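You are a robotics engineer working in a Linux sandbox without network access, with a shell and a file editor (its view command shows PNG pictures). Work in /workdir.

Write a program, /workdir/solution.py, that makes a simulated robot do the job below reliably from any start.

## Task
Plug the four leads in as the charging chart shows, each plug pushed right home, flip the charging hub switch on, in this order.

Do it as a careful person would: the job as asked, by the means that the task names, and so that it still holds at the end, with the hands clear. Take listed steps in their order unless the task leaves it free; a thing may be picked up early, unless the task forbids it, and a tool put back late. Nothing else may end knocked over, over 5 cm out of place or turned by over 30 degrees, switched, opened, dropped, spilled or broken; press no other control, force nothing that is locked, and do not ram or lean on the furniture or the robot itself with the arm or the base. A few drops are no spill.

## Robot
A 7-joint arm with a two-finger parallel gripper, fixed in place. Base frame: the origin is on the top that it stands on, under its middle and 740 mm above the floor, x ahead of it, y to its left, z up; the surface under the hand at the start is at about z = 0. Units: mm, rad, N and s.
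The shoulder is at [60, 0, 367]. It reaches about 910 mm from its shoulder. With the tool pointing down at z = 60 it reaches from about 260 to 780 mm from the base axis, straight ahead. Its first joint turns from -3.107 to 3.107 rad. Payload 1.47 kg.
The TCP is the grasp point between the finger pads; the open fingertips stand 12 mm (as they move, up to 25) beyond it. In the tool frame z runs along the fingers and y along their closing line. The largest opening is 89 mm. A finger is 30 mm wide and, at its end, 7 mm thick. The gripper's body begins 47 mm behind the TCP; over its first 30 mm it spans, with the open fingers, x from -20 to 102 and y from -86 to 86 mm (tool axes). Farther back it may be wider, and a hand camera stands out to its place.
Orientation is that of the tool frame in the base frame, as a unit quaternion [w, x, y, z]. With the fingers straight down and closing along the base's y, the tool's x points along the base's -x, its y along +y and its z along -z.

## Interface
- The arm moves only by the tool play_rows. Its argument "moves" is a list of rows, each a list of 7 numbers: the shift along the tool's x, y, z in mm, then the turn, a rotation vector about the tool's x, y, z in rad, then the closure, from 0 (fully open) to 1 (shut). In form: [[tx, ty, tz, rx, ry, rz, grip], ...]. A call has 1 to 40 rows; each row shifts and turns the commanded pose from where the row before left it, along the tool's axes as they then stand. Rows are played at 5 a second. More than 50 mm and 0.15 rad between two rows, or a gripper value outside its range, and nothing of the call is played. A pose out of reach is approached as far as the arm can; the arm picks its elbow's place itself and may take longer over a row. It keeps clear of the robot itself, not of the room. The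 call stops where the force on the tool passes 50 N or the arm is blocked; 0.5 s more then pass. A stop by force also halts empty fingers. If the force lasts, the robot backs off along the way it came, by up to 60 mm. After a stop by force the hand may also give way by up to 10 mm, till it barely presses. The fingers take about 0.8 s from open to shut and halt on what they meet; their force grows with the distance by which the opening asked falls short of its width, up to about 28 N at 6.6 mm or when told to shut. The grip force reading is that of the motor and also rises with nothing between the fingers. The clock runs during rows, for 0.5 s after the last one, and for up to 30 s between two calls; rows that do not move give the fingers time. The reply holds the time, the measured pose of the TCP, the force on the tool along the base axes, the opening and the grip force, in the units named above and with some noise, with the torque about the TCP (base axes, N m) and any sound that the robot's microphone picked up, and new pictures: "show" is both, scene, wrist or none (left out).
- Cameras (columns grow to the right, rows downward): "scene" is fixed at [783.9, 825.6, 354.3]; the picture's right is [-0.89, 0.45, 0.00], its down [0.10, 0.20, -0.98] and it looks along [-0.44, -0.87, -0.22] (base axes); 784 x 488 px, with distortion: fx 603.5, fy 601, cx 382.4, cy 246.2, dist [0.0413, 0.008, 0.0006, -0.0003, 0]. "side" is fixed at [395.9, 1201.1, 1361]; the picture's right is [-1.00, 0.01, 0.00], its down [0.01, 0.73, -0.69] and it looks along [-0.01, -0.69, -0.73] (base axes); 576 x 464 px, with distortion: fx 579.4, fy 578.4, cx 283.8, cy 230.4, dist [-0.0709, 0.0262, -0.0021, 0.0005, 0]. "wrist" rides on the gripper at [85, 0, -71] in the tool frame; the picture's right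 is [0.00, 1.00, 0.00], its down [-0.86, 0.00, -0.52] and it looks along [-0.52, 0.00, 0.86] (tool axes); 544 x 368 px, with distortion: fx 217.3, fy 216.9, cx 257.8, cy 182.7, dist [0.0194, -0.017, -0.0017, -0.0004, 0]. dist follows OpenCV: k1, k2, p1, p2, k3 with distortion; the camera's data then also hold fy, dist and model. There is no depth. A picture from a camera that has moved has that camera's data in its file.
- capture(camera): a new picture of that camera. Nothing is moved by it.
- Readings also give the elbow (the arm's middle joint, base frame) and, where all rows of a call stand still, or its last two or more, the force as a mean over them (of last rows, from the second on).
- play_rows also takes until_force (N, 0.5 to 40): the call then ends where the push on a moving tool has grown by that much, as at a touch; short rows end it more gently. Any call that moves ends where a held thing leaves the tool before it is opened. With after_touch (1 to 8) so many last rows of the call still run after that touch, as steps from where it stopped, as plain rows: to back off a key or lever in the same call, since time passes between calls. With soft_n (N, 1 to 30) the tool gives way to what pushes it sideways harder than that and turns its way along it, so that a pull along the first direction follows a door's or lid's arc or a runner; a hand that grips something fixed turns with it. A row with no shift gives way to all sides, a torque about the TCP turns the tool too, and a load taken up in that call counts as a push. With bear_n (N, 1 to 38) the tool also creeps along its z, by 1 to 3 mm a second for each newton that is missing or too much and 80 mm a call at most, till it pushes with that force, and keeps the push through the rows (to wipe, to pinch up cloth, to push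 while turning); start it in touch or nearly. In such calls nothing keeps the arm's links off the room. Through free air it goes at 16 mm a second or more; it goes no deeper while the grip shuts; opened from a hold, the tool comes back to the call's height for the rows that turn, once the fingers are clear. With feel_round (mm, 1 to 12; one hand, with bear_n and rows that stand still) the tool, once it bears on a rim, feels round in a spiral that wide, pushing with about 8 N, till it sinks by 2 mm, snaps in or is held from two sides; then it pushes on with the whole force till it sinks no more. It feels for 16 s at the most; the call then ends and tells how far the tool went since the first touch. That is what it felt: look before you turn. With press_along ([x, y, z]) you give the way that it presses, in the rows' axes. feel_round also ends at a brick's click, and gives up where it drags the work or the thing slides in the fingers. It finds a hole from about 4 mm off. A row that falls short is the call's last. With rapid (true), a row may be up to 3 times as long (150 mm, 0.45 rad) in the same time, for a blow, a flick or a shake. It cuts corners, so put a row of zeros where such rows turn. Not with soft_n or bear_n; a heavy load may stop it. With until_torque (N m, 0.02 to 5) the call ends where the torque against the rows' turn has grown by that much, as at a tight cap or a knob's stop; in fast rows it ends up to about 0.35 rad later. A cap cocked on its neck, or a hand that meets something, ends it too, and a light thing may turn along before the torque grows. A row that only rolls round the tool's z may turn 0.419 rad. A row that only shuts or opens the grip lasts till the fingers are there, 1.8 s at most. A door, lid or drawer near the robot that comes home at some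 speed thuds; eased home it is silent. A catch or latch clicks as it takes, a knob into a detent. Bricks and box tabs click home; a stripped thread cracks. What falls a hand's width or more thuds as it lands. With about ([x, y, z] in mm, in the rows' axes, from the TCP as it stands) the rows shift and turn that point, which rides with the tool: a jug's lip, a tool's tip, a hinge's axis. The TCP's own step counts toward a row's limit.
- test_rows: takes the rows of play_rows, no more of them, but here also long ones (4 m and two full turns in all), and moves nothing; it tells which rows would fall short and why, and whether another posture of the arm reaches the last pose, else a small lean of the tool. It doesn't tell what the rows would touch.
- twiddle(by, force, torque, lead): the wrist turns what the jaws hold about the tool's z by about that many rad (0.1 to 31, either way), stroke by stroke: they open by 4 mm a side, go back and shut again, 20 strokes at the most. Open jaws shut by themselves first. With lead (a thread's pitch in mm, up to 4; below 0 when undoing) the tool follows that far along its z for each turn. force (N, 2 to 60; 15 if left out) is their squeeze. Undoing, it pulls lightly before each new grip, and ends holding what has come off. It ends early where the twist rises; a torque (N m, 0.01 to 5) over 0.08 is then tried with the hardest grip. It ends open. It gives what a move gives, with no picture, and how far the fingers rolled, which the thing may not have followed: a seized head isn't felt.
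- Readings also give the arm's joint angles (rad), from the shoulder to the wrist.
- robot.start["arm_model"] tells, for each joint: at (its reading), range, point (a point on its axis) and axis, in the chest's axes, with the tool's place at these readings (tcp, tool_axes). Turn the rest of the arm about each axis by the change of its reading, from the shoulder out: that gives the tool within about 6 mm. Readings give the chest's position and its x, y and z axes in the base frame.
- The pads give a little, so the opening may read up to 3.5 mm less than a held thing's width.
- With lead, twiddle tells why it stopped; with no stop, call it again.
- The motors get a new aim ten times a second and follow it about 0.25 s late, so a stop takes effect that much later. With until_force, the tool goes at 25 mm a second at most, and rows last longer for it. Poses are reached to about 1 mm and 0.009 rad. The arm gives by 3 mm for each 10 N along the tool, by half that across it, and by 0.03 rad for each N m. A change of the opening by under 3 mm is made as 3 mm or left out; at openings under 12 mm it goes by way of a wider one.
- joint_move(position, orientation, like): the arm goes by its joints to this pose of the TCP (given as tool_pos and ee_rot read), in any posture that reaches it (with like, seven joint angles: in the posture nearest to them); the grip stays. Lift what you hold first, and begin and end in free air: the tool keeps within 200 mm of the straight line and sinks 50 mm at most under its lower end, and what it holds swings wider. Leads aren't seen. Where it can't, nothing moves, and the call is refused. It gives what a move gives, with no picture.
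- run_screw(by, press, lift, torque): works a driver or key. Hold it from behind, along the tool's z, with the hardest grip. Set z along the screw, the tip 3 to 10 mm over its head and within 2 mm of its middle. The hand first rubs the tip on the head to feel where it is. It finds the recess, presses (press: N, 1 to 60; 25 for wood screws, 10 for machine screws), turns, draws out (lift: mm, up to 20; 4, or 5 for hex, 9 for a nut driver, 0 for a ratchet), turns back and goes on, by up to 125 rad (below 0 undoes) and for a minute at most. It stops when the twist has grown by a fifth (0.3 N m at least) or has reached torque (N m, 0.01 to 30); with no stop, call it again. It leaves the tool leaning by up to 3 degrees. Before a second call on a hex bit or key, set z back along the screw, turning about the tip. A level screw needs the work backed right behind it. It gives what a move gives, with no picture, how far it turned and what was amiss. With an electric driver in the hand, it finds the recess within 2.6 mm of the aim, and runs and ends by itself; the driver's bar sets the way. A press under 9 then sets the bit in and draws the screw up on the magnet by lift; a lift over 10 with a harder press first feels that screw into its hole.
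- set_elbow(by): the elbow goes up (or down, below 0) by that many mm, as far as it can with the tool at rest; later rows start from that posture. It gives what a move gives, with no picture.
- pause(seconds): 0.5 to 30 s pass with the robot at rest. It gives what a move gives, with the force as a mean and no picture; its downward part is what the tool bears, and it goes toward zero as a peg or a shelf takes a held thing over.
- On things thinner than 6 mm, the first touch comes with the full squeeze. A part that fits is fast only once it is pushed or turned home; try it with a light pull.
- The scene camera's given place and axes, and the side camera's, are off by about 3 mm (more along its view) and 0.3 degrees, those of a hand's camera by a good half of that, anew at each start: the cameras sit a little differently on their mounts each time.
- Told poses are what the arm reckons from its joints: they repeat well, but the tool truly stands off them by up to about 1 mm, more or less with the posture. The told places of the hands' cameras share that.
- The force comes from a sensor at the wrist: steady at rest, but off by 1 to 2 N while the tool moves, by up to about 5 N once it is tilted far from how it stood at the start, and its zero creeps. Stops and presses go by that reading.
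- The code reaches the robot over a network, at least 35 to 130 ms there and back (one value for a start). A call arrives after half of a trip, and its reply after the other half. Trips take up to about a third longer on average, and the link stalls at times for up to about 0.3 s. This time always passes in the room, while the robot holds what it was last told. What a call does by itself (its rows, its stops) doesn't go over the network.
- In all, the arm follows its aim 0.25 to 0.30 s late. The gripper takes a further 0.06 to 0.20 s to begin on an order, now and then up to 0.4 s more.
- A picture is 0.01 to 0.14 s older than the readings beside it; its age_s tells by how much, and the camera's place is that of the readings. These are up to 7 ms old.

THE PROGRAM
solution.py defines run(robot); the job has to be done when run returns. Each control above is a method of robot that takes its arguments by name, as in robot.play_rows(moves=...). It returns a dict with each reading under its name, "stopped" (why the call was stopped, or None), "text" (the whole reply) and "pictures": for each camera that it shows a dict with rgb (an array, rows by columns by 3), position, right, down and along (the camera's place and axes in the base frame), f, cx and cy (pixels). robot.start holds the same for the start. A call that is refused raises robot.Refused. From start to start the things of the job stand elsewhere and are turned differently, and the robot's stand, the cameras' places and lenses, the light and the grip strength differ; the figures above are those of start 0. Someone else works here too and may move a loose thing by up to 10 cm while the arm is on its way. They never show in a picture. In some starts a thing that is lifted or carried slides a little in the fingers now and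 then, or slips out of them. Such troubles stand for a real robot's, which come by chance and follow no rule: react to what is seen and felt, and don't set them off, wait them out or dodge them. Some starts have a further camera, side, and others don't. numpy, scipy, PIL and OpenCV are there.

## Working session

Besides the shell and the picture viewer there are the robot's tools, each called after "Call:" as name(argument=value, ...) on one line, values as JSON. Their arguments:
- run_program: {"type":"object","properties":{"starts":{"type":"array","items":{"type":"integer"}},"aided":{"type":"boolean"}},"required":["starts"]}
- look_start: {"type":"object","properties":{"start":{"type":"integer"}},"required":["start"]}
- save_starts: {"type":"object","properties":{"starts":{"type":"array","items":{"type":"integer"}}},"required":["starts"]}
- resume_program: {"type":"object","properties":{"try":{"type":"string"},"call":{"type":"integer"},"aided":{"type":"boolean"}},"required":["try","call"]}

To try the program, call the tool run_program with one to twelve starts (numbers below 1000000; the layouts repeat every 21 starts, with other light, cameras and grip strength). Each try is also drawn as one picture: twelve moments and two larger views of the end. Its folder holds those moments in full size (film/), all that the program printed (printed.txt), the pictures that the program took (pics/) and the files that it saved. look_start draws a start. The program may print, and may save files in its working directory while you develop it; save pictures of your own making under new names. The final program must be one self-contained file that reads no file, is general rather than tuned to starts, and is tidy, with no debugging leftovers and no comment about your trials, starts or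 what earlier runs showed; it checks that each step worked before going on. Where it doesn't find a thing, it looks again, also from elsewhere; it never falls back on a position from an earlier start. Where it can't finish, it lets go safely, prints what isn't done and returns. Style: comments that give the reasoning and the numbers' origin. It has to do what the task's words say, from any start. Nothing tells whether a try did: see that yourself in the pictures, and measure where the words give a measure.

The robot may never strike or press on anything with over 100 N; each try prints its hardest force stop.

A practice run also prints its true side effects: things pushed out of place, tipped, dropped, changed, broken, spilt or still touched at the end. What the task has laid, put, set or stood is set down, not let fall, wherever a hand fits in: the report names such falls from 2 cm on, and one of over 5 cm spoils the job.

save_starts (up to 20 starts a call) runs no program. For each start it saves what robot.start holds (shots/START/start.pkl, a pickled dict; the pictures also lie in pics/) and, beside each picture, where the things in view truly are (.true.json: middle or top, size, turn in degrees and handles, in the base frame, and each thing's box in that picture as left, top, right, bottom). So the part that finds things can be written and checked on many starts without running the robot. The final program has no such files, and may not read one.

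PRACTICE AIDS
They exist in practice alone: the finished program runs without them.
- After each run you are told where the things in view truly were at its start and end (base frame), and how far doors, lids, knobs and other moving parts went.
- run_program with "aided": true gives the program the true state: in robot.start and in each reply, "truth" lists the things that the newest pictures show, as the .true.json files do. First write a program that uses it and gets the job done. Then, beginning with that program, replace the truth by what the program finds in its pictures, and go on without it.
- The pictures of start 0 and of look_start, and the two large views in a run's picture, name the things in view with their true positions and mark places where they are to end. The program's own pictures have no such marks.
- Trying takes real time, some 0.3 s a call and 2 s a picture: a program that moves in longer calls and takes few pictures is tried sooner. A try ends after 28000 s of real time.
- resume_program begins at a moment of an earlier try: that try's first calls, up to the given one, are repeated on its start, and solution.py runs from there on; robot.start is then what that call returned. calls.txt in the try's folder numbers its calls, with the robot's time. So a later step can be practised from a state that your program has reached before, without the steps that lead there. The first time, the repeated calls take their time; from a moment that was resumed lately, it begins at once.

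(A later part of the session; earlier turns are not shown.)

```bash
cd /workdir; cmp solution.py solution_063.py && echo same; cat runs/063_start*/printed.txt | wc -c
python3 - <<'E'
import numpy as np
N=np.array([-.7071,.7071]);U=np.array([.7071,.7071])
D={336:((522,-41),[(535,59),(757,281),(563,88),(679,205),(478,3),(362,-114),(507,31),(283,-190)]),
337:((557.3,-76.2),[(570,25),(793,246),(599,52),(714,170),(514,-33),(397,-149),(542,-4),(318,-226)]),
338:((557.3,-5.5),[(570,95),(793,317),(599,123),(714,241),(514,38),(397,-78),(542,66),(319,-155)]),
339:((522,-41),[(535,60),(757,283),(563,88),(679,205),(478,2),(362,-114),(506,32),(283,-191)]),
340:((557.3,65.2),[(570,166),(793,388),(598,194),(713,311),(513,109),(397,-8),(542,137),(319,-84)]),
341:((486.5,136),[(500,236),(722,458),(528,264),(643,382),(443,179),(326,63),(471,208),(248,-14)]),
342:((592.5,-41),[(606,59),(828,282),(634,88),(749,205),(549,3),(433,-114),(577,31),(354,-191)]),
343:((557.3,-76.2),[(570,24),(793,246),(599,52),(714,170),(514,-33),(397,-150),(542,-4),(318,-227)]),
344:((592.5,-41),[(606,59),(828,281),(634,88),(749,205),(549,2),(432,-114),(577,31),(354,-191)]),
345:((522,30),[(535,130),(757,352),(563,158),(679,276),(478,73),(362,-43),(507,102),(283,-120)]),
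346:((557.3,-5.5),[(570,95),(793,317),(599,123),(714,241),(514,38),(397,-79),(542,66),(319,-155)]),
347:((486.5,-5.5),[(500,95),(722,317),(528,123),(643,240),(443,38),(326,-79),(471,66),(248,-155)])}
home=np.array([61.5,61,61.5,63,61.5,61,61.5,63]); along=np.array([80,395,120,285,0,-165,40,-275])
for s,(o,P) in D.items():
    P=np.array(P,float)-o; print(s,'most out of home %.1f'%(P@N-home).max(),'most aside %.1f'%np.abs(P@U-along).max())
E
```

```text
same
0
336 most out of home 0.7 most aside 1.1
337 most out of home 1.1 most aside 0.5
338 most out of home 1.1 most aside 0.8
339 most out of home 1.9 most aside 0.7
340 most out of home 0.8 most aside 1.1
341 most out of home 0.9 most aside 0.8
342 most out of home 0.9 most aside 0.6
343 most out of home 0.4 most aside 0.8
344 most out of home 0.9 most aside 0.8
345 most out of home 0.5 most aside 1.1
346 most out of home 0.6 most aside 0.8
347 most out of home 0.5 most aside 0.7
```

Call:
run_program(starts=[348,349,350,351,352,353,354,355,671])

```text
start 348: the program ran to its end; ended at 537 s after 431 calls; force stops 0; side effects: none; picture: runs/064_start348/film.png
truly, at the start (base frame, mm): teal lead middle [585.0, 421.0, 2.0]; teal wide plug middle [505.0, 318.0, 5.0], turned 152.0 degrees; teal round plug middle [543.0, 297.0, 6.0], turned 152.0 degrees; orange lead middle [277.0, 222.0, 2.0]; orange wide plug middle [348.0, 331.0, 5.0], turned -43.0 degrees; orange narrow plug middle [380.0, 300.0, 5.0], turned -43.0 degrees; purple lead middle [512.0, 516.0, 2.0]; purple wide plug middle [426.0, 418.0, 5.0], turned 148.0 degrees; purple round plug middle [463.0, 395.0, 6.0], turned 148.0 degrees; red lead middle [299.0, 115.0, 2.0]; red wide plug middle [385.0, 213.0, 5.0],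 turned -51.0 degrees; red narrow plug middle [412.0, 179.0, 5.0], turned -51.0 degrees; charging hub switch middle [522.0, 100.0, 56.0], turned to -0.0 degrees (shut 0.0, open 20.0)
truly, at the end (base frame, mm): teal lead middle [579.0, 379.0, 13.0]; teal wide plug middle [535.0, 201.0, 30.0], turned -135.0 degrees; teal round plug middle [757.0, 423.0, 30.0], turned -134.0 degrees; orange lead middle [568.0, 360.0, 21.0]; orange wide plug middle [563.0, 229.0, 30.0], turned -135.0 degrees; orange narrow plug middle [679.0, 347.0, 32.0], turned -135.0 degrees; purple lead middle [339.0, 140.0, 15.0]; purple wide plug middle [478.0, 144.0, 30.0], turned -135.0 degrees; purple round plug middle [362.0, 27.0, 30.0], turned -135.0 degrees; red lead middle [328.0, 130.0, 12.0]; red wide plug middle [506.0, 172.0, 30.0], turned -133.0 degrees; red narrow plug middle [283.0, -49.0, 29.0], turned -137.0 degrees; charging hub switch middle [522.0, 101.0, 56.0], turned to 20.0 degrees (shut 0.0, open 20.0); charging chart middle [679.0, 17.0, 133.0], turned -136.0 degrees
truly, parts that move: charging hub switch turns from 0 (shut) to 20 (open) degrees: -0 at the start, -0 to 20 on the way, 20 at the end

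start 349: the program ran to its end; ended at 1874 s after 1292 calls; force stops 0; side effects: none; picture: runs/064_start349/film.png
truly, at the start (base frame, mm): teal lead middle [621.0, 177.0, 3.0]; teal wide plug middle [537.0, 79.0, 5.0], turned 150.0 degrees; teal round plug middle [574.0, 55.0, 6.0], turned 150.0 degrees; orange lead middle [322.0, -24.0, 2.0]; orange wide plug middle [351.0, 103.0, 5.0], turned -22.0 degrees; orange narrow plug middle [391.0, 86.0, 5.0], turned -22.0 degrees; purple lead middle [569.0, 239.0, 3.0]; purple wide plug middle [439.0, 226.0, 5.0], turned 104.0 degrees; purple round plug middle [452.0, 181.0, 6.0], turned 103.0 degrees; red lead middle [402.0, -141.0, 21.0]; red wide plug middle [419.0, -22.0, 5.0], turned -21.0 degrees; red narrow plug middle [460.0, -39.0, 5.0], turned -21.0 degrees; charging hub switch middle [557.0, -76.0, 56.0], turned to -0.0 degrees (shut 0.0, open 20.0); charging chart middle [781.0, -114.0, 133.0], turned -135.0 degrees
truly, at the end (base frame, mm): teal lead middle [608.0, 176.0, 25.0]; teal wide plug middle [570.0, 24.0, 30.0], turned -135.0 degrees; teal round plug middle [792.0, 247.0, 30.0], turned -133.0 degrees; orange lead middle [594.0, 178.0, 28.0]; orange wide plug middle [597.0, 53.0, 30.0], turned -133.0 degrees; orange narrow plug middle [714.0, 170.0, 30.0], turned -135.0 degrees; purple lead middle [456.0, 9.0, 38.0]; purple wide plug middle [514.0, -32.0, 30.0], turned -136.0 degrees; purple round plug middle [397.0, -148.0, 30.0], turned -139.0 degrees; red lead middle [396.0, -42.0, 21.0]; red wide plug middle [541.0, -4.0, 29.0], turned -136.0 degrees; red narrow plug middle [318.0, -226.0, 30.0], turned -135.0 degrees; charging hub switch middle [557.0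, -76.0, 56.0], turned to 20.0 degrees (shut 0.0, open 20.0); charging chart middle [781.0, -114.0, 133.0], turned -135.0 degrees
truly, parts that move: charging hub switch turns from 0 (shut) to 20 (open) degrees: -0 at the start, -0 to 20 on the way, 20 at the end

start 350: the program ran to its end; ended at 777 s after 557 calls; force stops 0; side effects: none; picture: runs/064_start350/film.png
truly, at the start (base frame, mm): teal lead middle [639.0, 141.0, 3.0]; teal wide plug middle [518.0, 104.0, 5.0], turned 111.0 degrees; teal round plug middle [534.0, 63.0, 6.0], turned 111.0 degrees; orange lead middle [214.0, -67.0, 2.0]; orange wide plug middle [278.0, 47.0, 5.0], turned -39.0 degrees; orange narrow plug middle [311.0, 18.0, 5.0], turned -39.0 degrees; purple lead middle [540.0, 150.0, 2.0]; purple wide plug middle [411.0, 127.0, 5.0], turned 110.0 degrees; purple round plug middle [426.0, 86.0, 6.0], turned 110.0 degrees; red lead middle [389.0, -134.0, 2.0]; red wide plug middle [434.0, -20.0, 5.0], turned -18.0 degrees; red narrow plug middle [476.0, -35.0, 5.0], turned -18.0 degrees; charging hub switch middle [522.0, -112.0, 56.0], turned to -0.0 degrees (shut 0.0, open 20.0); charging chart middle [683.0, -196.0, 133.0], turned -137.0 degrees
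truly, at the end (base frame, mm): teal lead middle [578.0, 169.0, 14.0]; teal wide plug middle [535.0, -11.0, 30.0], turned -135.0 degrees; teal round plug middle [757.0, 211.0, 30.0], turned -134.0 degrees; orange lead middle [636.0, 140.0, 14.0]; orange wide plug middle [563.0, 17.0, 30.0], turned -135.0 degrees; orange narrow plug middle [679.0, 134.0, 30.0], turned -135.0 degrees; purple lead middle [346.0, -49.0, 15.0]; purple wide plug middle [478.0, -68.0, 30.0], turned -135.0 degrees; purple round plug middle [362.0, -185.0, 30.0], turned -135.0 degrees; red lead middle [352.0, -108.0, 17.0]; red wide plug middle [506.0, -40.0, 29.0], turned -134.0 degrees; red narrow plug middle [283.0, -261.0, 30.0], turned -135.0 degrees; charging hub switch middle [522.0, -111.0, 56.0], turned to 20.0 degrees (shut 0.0, open 20.0); charging chart middle [683.0, -196.0, 133.0], turned -137.0 degrees
truly, parts that move: charging hub switch turns from 0 (shut) to 20 (open) degrees: -0 at the start, -0 to 20 on the way, 20 at the end

start 351: the program ran to its end; ended at 685 s after 492 calls; force stops 0; side effects: none; picture: runs/064_start351/film.png
truly, at the start (base frame, mm): teal lead middle [672.0, 291.0, 2.0]; teal wide plug middle [560.0, 225.0, 5.0], turned 131.0 degrees; teal round plug middle [589.0, 191.0, 6.0], turned 131.0 degrees; orange lead middle [374.0, 87.0, 2.0]; orange wide plug middle [455.0, 183.0, 5.0], turned -42.0 degrees; orange narrow plug middle [487.0, 153.0, 5.0], turned -42.0 degrees; purple lead middle [597.0, 338.0, 2.0]; purple wide plug middle [478.0, 286.0, 5.0], turned 124.0 degrees; purple round plug middle [502.0, 249.0, 6.0], turned 124.0 degrees; red lead middle [321.0, -11.0, 2.0]; red wide plug middle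 [422.0, 71.0, 5.0], turned -61.0 degrees; red narrow plug middle [443.0, 32.0, 5.0], turned -61.0 degrees; charging hub switch middle [522.0, -41.0, 56.0], turned to -0.0 degrees (shut 0.0, open 20.0); charging chart middle [694.0, -130.0, 133.0], turned -134.0 degrees
truly, at the end (base frame, mm): teal lead middle [578.0, 239.0, 13.0]; teal wide plug middle [535.0, 60.0, 30.0], turned -136.0 degrees; teal round plug middle [757.0, 282.0, 30.0], turned -134.0 degrees; orange lead middle [579.0, 213.0, 11.0]; orange wide plug middle [563.0, 88.0, 30.0], turned -135.0 degrees; orange narrow plug middle [679.0, 206.0, 30.0], turned -137.0 degrees; purple lead middle [347.0, 20.0, 15.0]; purple wide plug middle [478.0, 3.0, 30.0], turned -135.0 degrees; purple round plug middle [361.0, -114.0, 29.0], turned -135.0 degrees; red lead middle [328.0, -13.0, 13.0]; red wide plug middle [507.0, 31.0, 30.0], turned -134.0 degrees; red narrow plug middle [283.0, -190.0, 30.0], turned -137.0 degrees; charging hub switch middle [522.0, -41.0, 56.0], turned to 20.0 degrees (shut 0.0, open 20.0); charging chart middle [694.0, -130.0, 133.0], turned -134.0 degrees
truly, parts that move: charging hub switch turns from 0 (shut) to 20 (open) degrees: -0 at the start, -0 to 20 on the way, 20 at the end

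start 352: the program ran to its end; ended at 810 s after 584 calls; force stops 0; side effects: none; picture: runs/064_start352/film.png
truly, at the start (base frame, mm): teal lead middle [720.0, 281.0, 2.0]; teal wide plug middle [612.0, 208.0, 5.0], turned 134.0 degrees; teal round plug middle [642.0, 176.0, 6.0], turned 134.0 degrees; orange lead middle [220.0, -63.0, 2.0]; orange wide plug middle [260.0, 61.0, 5.0], turned -28.0 degrees; orange narrow plug middle [299.0, 40.0, 5.0], turned -28.0 degrees; purple lead middle [509.0, 346.0, 2.0]; purple wide plug middle [409.0, 263.0, 5.0], turned 140.0 degrees; purple round plug middle [442.0, 234.0, 6.0], turned 140.0 degrees; red lead middle [378.0, -22.0, 2.0]; red wide plug middle [407.0, 105.0, 5.0], turned -22.0 degrees; red narrow plug middle [447.0, 87.0, 5.0], turned -22.0 degrees; charging hub switch middle [522.0, -41.0, 56.0], turned to -0.0 degrees (shut 0.0, open 20.0); charging chart middle [657.0, -174.0, 133.0], turned -136.0 degrees
truly, at the end (base frame, mm): teal lead middle [580.0, 240.0, 12.0]; teal wide plug middle [535.0, 61.0, 30.0], turned -139.0 degrees; teal round plug middle [757.0, 282.0, 30.0], turned -134.0 degrees; orange lead middle [638.0, 211.0, 14.0]; orange wide plug middle [563.0, 88.0, 30.0], turned -136.0 degrees; orange narrow plug middle [679.0, 205.0, 30.0], turned -135.0 degrees; purple lead middle [340.0, 7.0, 15.0]; purple wide plug middle [478.0, 3.0, 30.0], turned -135.0 degrees; purple round plug middle [361.0, -114.0, 30.0], turned -136.0 degrees; red lead middle [327.0, -14.0, 13.0]; red wide plug middle [507.0, 31.0, 30.0], turned -135.0 degrees; red narrow plug middle [283.0, -191.0, 30.0], turned -136.0 degrees; charging hub switch middle [522.0, -41.0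, 56.0], turned to 20.0 degrees (shut 0.0, open 20.0); charging chart middle [657.0, -174.0, 133.0], turned -136.0 degrees
truly, parts that move: charging hub switch turns from 0 (shut) to 20 (open) degrees: -0 at the start, -0 to 20 on the way, 20 at the end

start 353: the program ran to its end; ended at 829 s after 600 calls; force stops 0; side effects: none; picture: runs/064_start353/film.png
truly, at the start (base frame, mm): teal lead middle [574.0, 291.0, 4.0]; teal wide plug middle [491.0, 183.0, 5.0], turned 149.0 degrees; teal round plug middle [542.0, 171.0, 6.0], turned 150.0 degrees; orange lead middle [218.0, -11.0, 2.0]; orange wide plug middle [276.0, 105.0, 5.0], turned -36.0 degrees; orange narrow plug middle [311.0, 79.0, 5.0], turned -36.0 degrees; purple lead middle [559.0, 285.0, 3.0]; purple wide plug middle [436.0, 250.0, 5.0], turned 123.0 degrees; purple round plug middle [452.0, 205.0, 6.0], turned 115.0 degrees; red lead middle [251.0, -120.0, 2.0]; red wide plug middle [344.0, -28.0, 5.0], turned -55.0 degrees; red narrow plug middle [368.0, -65.0, 5.0], turned -55.0 degrees; charging hub switch middle [522.0, -41.0, 56.0], turned to -0.0 degrees (shut 0.0, open 20.0); charging chart middle [728.0, -95.0, 133.0], turned -133.0 degrees
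truly, at the end (base frame, mm): teal lead middle [583.0, 247.0, 13.0]; teal wide plug middle [535.0, 61.0, 30.0], turned -139.0 degrees; teal round plug middle [757.0, 283.0, 30.0], turned -134.0 degrees; orange lead middle [637.0, 219.0, 13.0]; orange wide plug middle [563.0, 88.0, 30.0], turned -136.0 degrees; orange narrow plug middle [679.0, 205.0, 30.0], turned -135.0 degrees; purple lead middle [374.0, -44.0, 16.0]; purple wide plug middle [478.0, 2.0, 30.0], turned -133.0 degrees; purple round plug middle [362.0, -114.0, 30.0], turned -135.0 degrees; red lead middle [329.0, -11.0, 14.0]; red wide plug middle [507.0, 31.0, 30.0], turned -135.0 degrees; red narrow plug middle [284.0, -190.0, 30.0], turned -138.0 degrees; charging hub switch middle [522.0, -41.0, 56.0], turned to 20.0 degrees (shut 0.0, open 20.0); charging chart middle [728.0, -95.0, 133.0], turned -133.0 degrees
truly, parts that move: charging hub switch turns from 0 (shut) to 20 (open) degrees: -0 at the start, -0 to 20 on the way, 20 at the end

start 354: the program ran to its end; ended at 771 s after 555 calls; force stops 0; side effects: none; picture: runs/064_start354/film.png
truly, at the start (base frame, mm): teal lead middle [594.0, 157.0, 2.0]; teal wide plug middle [473.0, 108.0, 5.0], turned 121.0 degrees; teal round plug middle [496.0, 70.0, 6.0], turned 121.0 degrees; orange lead middle [278.0, -7.0, 3.0]; orange wide plug middle [302.0, 119.0, 5.0], turned -20.0 degrees; orange narrow plug middle [344.0, 106.0, 5.0], turned -23.0 degrees; purple lead middle [501.0, 299.0, 2.0]; purple wide plug middle [388.0, 234.0, 5.0], turned 130.0 degrees; purple round plug middle [416.0, 200.0, 6.0], turned 130.0 degrees; red lead middle [319.0, -35.0, 3.0]; red wide plug middle [405.0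, 68.0, 5.0], turned -41.0 degrees; red narrow plug middle [424.0, 30.0, 5.0], turned -47.0 degrees; charging hub switch middle [522.0, -41.0, 56.0], turned to -0.0 degrees (shut 0.0, open 20.0)
truly, at the end (base frame, mm): teal lead middle [579.0, 238.0, 13.0]; teal wide plug middle [535.0, 59.0, 30.0], turned -135.0 degrees; teal round plug middle [758.0, 282.0, 30.0], turned -134.0 degrees; orange lead middle [545.0, 218.0, 15.0]; orange wide plug middle [563.0, 88.0, 30.0], turned -135.0 degrees; orange narrow plug middle [679.0, 205.0, 30.0], turned -134.0 degrees; purple lead middle [344.0, 23.0, 14.0]; purple wide plug middle [478.0, 3.0, 30.0], turned -135.0 degrees; purple round plug middle [362.0, -114.0, 30.0], turned -135.0 degrees; red lead middle [328.0, -14.0, 12.0]; red wide plug middle [507.0, 31.0, 30.0], turned -135.0 degrees; red narrow plug middle [283.0, -191.0, 30.0], turned -135.0 degrees; charging hub switch middle [522.0, -41.0, 56.0], turned to 20.0 degrees (shut 0.0, open 20.0); charging chart middle [705.0, -119.0, 133.0], turned -132.0 degrees
truly, parts that move: charging hub switch turns from 0 (shut) to 20 (open) degrees: -0 at the start, -0 to 20 on the way, 20 at the end

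start 355: the program ran to its end; ended at 699 s after 472 calls; force stops 0; side effects: none; picture: runs/064_start355/film.png
truly, at the start (base frame, mm): teal lead middle [672.0, 309.0, 2.0]; teal wide plug middle [560.0, 241.0, 5.0], turned 131.0 degrees; teal round plug middle [589.0, 208.0, 6.0], turned 131.0 degrees; orange lead middle [394.0, 52.0, 2.0]; orange wide plug middle [420.0, 180.0, 5.0], turned -21.0 degrees; orange narrow plug middle [460.0, 163.0, 5.0], turned -21.0 degrees; purple lead middle [366.0, 384.0, 2.0]; purple wide plug middle [310.0, 266.0, 5.0], turned 164.0 degrees; purple round plug middle [352.0, 254.0, 6.0], turned 164.0 degrees; red lead middle [273.0, -70.0, 2.0]; red wide plug middle [287.0, 60.0, 5.0], turned -16.0 degrees; red narrow plug middle [329.0, 47.0, 5.0], turned -16.0 degrees; charging hub switch middle [487.0, -6.0, 56.0], turned to -0.0 degrees (shut 0.0, open 20.0)
truly, at the end (base frame, mm): teal lead middle [543.0, 272.0, 12.0]; teal wide plug middle [500.0, 95.0, 30.0], turned -136.0 degrees; teal round plug middle [722.0, 317.0, 30.0], turned -133.0 degrees; orange lead middle [506.0, 255.0, 16.0]; orange wide plug middle [528.0, 123.0, 30.0], turned -135.0 degrees; orange narrow plug middle [643.0, 241.0, 31.0], turned -135.0 degrees; purple lead middle [308.0, 58.0, 15.0]; purple wide plug middle [443.0, 38.0, 30.0], turned -135.0 degrees; purple round plug middle [327.0, -79.0, 30.0], turned -135.0 degrees; red lead middle [292.0, 22.0, 13.0]; red wide plug middle [471.0, 66.0, 30.0], turned -134.0 degrees; red narrow plug middle [248.0, -155.0, 29.0], turned -137.0 degrees; charging hub switch middle [486.0, -5.0, 56.0], turned to 20.0 degrees (shut 0.0, open 20.0); charging chart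 middle [663.0, -104.0, 133.0], turned -136.0 degrees
truly, parts that move: charging hub switch turns from 0 (shut) to 20 (open) degrees: -0 at the start, -0 to 20 on the way, 20 at the end

start 671: the program ran to its end; ended at 656 s after 518 calls; force stops 0; side effects: none; picture: runs/064_start671/film.png
truly, at the start (base frame, mm): teal lead middle [550.0, 387.0, 2.0]; teal wide plug middle [506.0, 265.0, 5.0], turned 170.0 degrees; teal round plug middle [549.0, 257.0, 6.0], turned 170.0 degrees; orange lead middle [191.0, 167.0, 3.0]; orange wide plug middle [261.0, 276.0, 5.0], turned -42.0 degrees; orange narrow plug middle [292.0, 246.0, 5.0], turned -46.0 degrees; purple lead middle [420.0, 406.0, 2.0]; purple wide plug middle [322.0, 321.0, 5.0], turned 141.0 degrees; purple round plug middle [356.0, 293.0, 6.0], turned 141.0 degrees; red lead middle [255.0, 136.0, 3.0]; red wide plug middle [380.0, 178.0, 5.0], turned -75.0 degrees; red narrow plug middle [382.0, 134.0, 5.0], turned -82.0 degrees; charging hub switch middle [487.0, 65.0, 56.0], turned to -0.0 degrees (shut 0.0, open 20.0); charging chart middle [660.0, -23.0, 133.0], turned -135.0 degrees
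truly, at the end (base frame, mm): teal lead middle [544.0, 344.0, 13.0]; teal wide plug middle [500.0, 166.0, 30.0], turned -135.0 degrees; teal round plug middle [722.0, 388.0, 30.0], turned -134.0 degrees; orange lead middle [602.0, 317.0, 16.0]; orange wide plug middle [528.0, 194.0, 30.0], turned -137.0 degrees; orange narrow plug middle [643.0, 311.0, 31.0], turned -135.0 degrees; purple lead middle [308.0, 129.0, 15.0]; purple wide plug middle [443.0, 109.0, 30.0], turned -135.0 degrees; purple round plug middle [326.0, -8.0, 30.0], turned -135.0 degrees; red lead middle [305.0, 92.0, 14.0]; red wide plug middle [471.0, 137.0, 30.0], turned -134.0 degrees; red narrow plug middle [248.0, -84.0, 30.0], turned -138.0 degrees; charging hub switch middle [486.0, 65.0, 56.0], turned to 20.0 degrees (shut 0.0, open 20.0); charging chart middle [660.0, -23.0, 133.0], turned -135.0 degrees
truly, parts that move: charging hub switch turns from 0 (shut) to 20 (open) degrees: -0 at the start, -0 to 20 on the way, 20 at the end
```

```bash
cd /workdir; cmp solution.py solution_063.py && echo same; cmp solution.py runs/064_start671/solution.py && echo same_as_run; cat runs/064_start*/printed.txt | wc -c
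python3 - <<'E'
import numpy as np
N=np.array([-.7071,.7071]);U=np.array([.7071,.7071])
D={348:((522,100.5),[(535,201),(757,423),(563,229),(679,347),(478,144),(362,27),(506,172),(283,-49)]),
349:((557.3,-76.2),[(570,24),(792,247),(597,53),(714,170),(514,-32),(397,-148),(541,-4),(318,-226)]),
350:((522,-111.5),[(535,-11),(757,211),(563,17),(679,134),(478,-68),(362,-185),(506,-40),(283,-261)]),
351:((522,-41),[(535,60),(757,282),(563,88),(679,206),(478,3),(361,-114),(507,31),(283,-190)]),
352:((522,-41),[(535,61),(757,282),(563,88),(679,205),(478,3),(361,-114),(507,31),(283,-191)]),
353:((522,-41),[(535,61),(757,283),(563,88),(679,205),(478,2),(362,-114),(507,31),(284,-190)]),
354:((522,-41),[(535,59),(758,282),(563,88),(679,205),(478,3),(362,-114),(507,31),(283,-191)]),
355:((486.5,-5.5),[(500,95),(722,317),(528,123),(643,241),(443,38),(327,-79),(471,66),(248,-155)]),
671:((486.5,65),[(500,166),(722,388),(528,194),(643,311),(443,109),(326,-8),(471,137),(248,-84)])}
home=np.array([61.5,61,61.5,63,61.5,61,61.5,63]); along=np.array([80,395,120,285,0,-165,40,-275])
for s,(o,P) in D.items():
    P=np.array(P,float)-o; print(s,'out of home',np.round(P@N-home,1),'most aside %.1f'%np.abs(P@U-along).max())
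E
```

```text
same
same_as_run
0
348 out of home [0.4 0.9 0.4 0.3 0.4 0.2 0.4 0.3] most aside 0.8
349 out of home [0.4 1.6 1.8 0.3 0.4 1.6 1.1 0.3] most aside 0.9
350 out of home [ 0.4  0.9  0.4 -0.4  0.4  0.2  0.4  0.3] most aside 0.8
351 out of home [0.7 1.2 0.7 0.6 0.7 1.2 0.  0.6] most aside 0.7
352 out of home [ 1.4  1.2  0.7 -0.1  0.7  1.2  0.  -0.1] most aside 1.3
353 out of home [ 1.4  1.9  0.7 -0.1  0.   0.5  0.  -0.1] most aside 1.4
354 out of home [ 0.   0.5  0.7 -0.1  0.7  0.5  0.  -0.1] most aside 0.3
355 out of home [ 0.   0.5  0.   0.6  0.  -0.2  0.  -0.1] most aside 0.6
671 out of home [0.4 0.9 0.4 0.3 0.4 0.9 0.4 0.3] most aside 1.0
```

View /workdir/runs/064_start349/film.png

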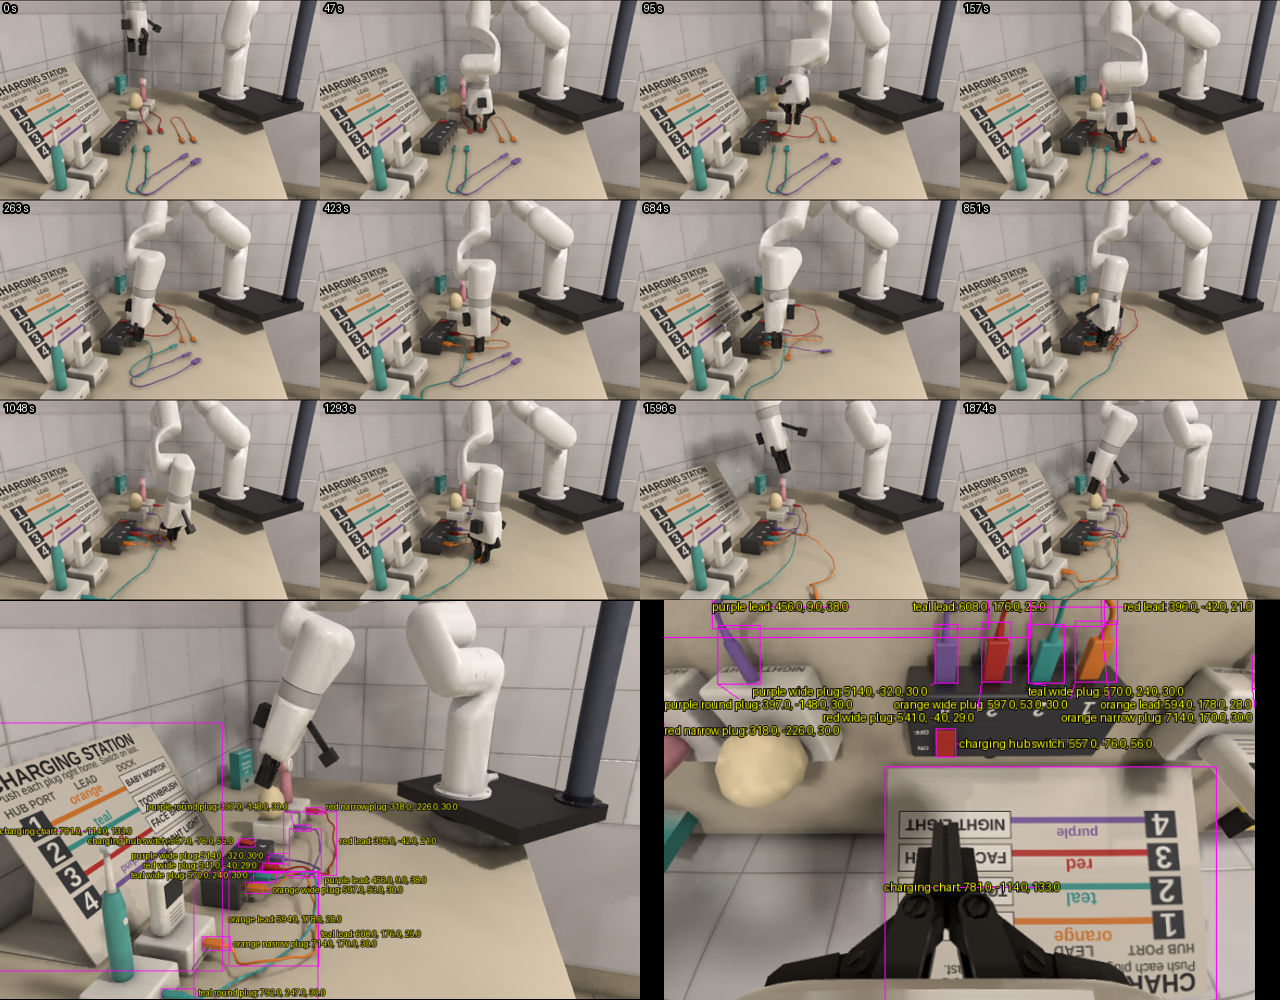

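```bash
cd /workdir && cmp solution.py solution_063.py && echo same && python3 -m py_compile solution.py && wc -l solution.py && grep -nE "open\(|pickle|np\.load|imread|imwrite|truth" solution.py | head
```

```text
same
1985 solution.py
```

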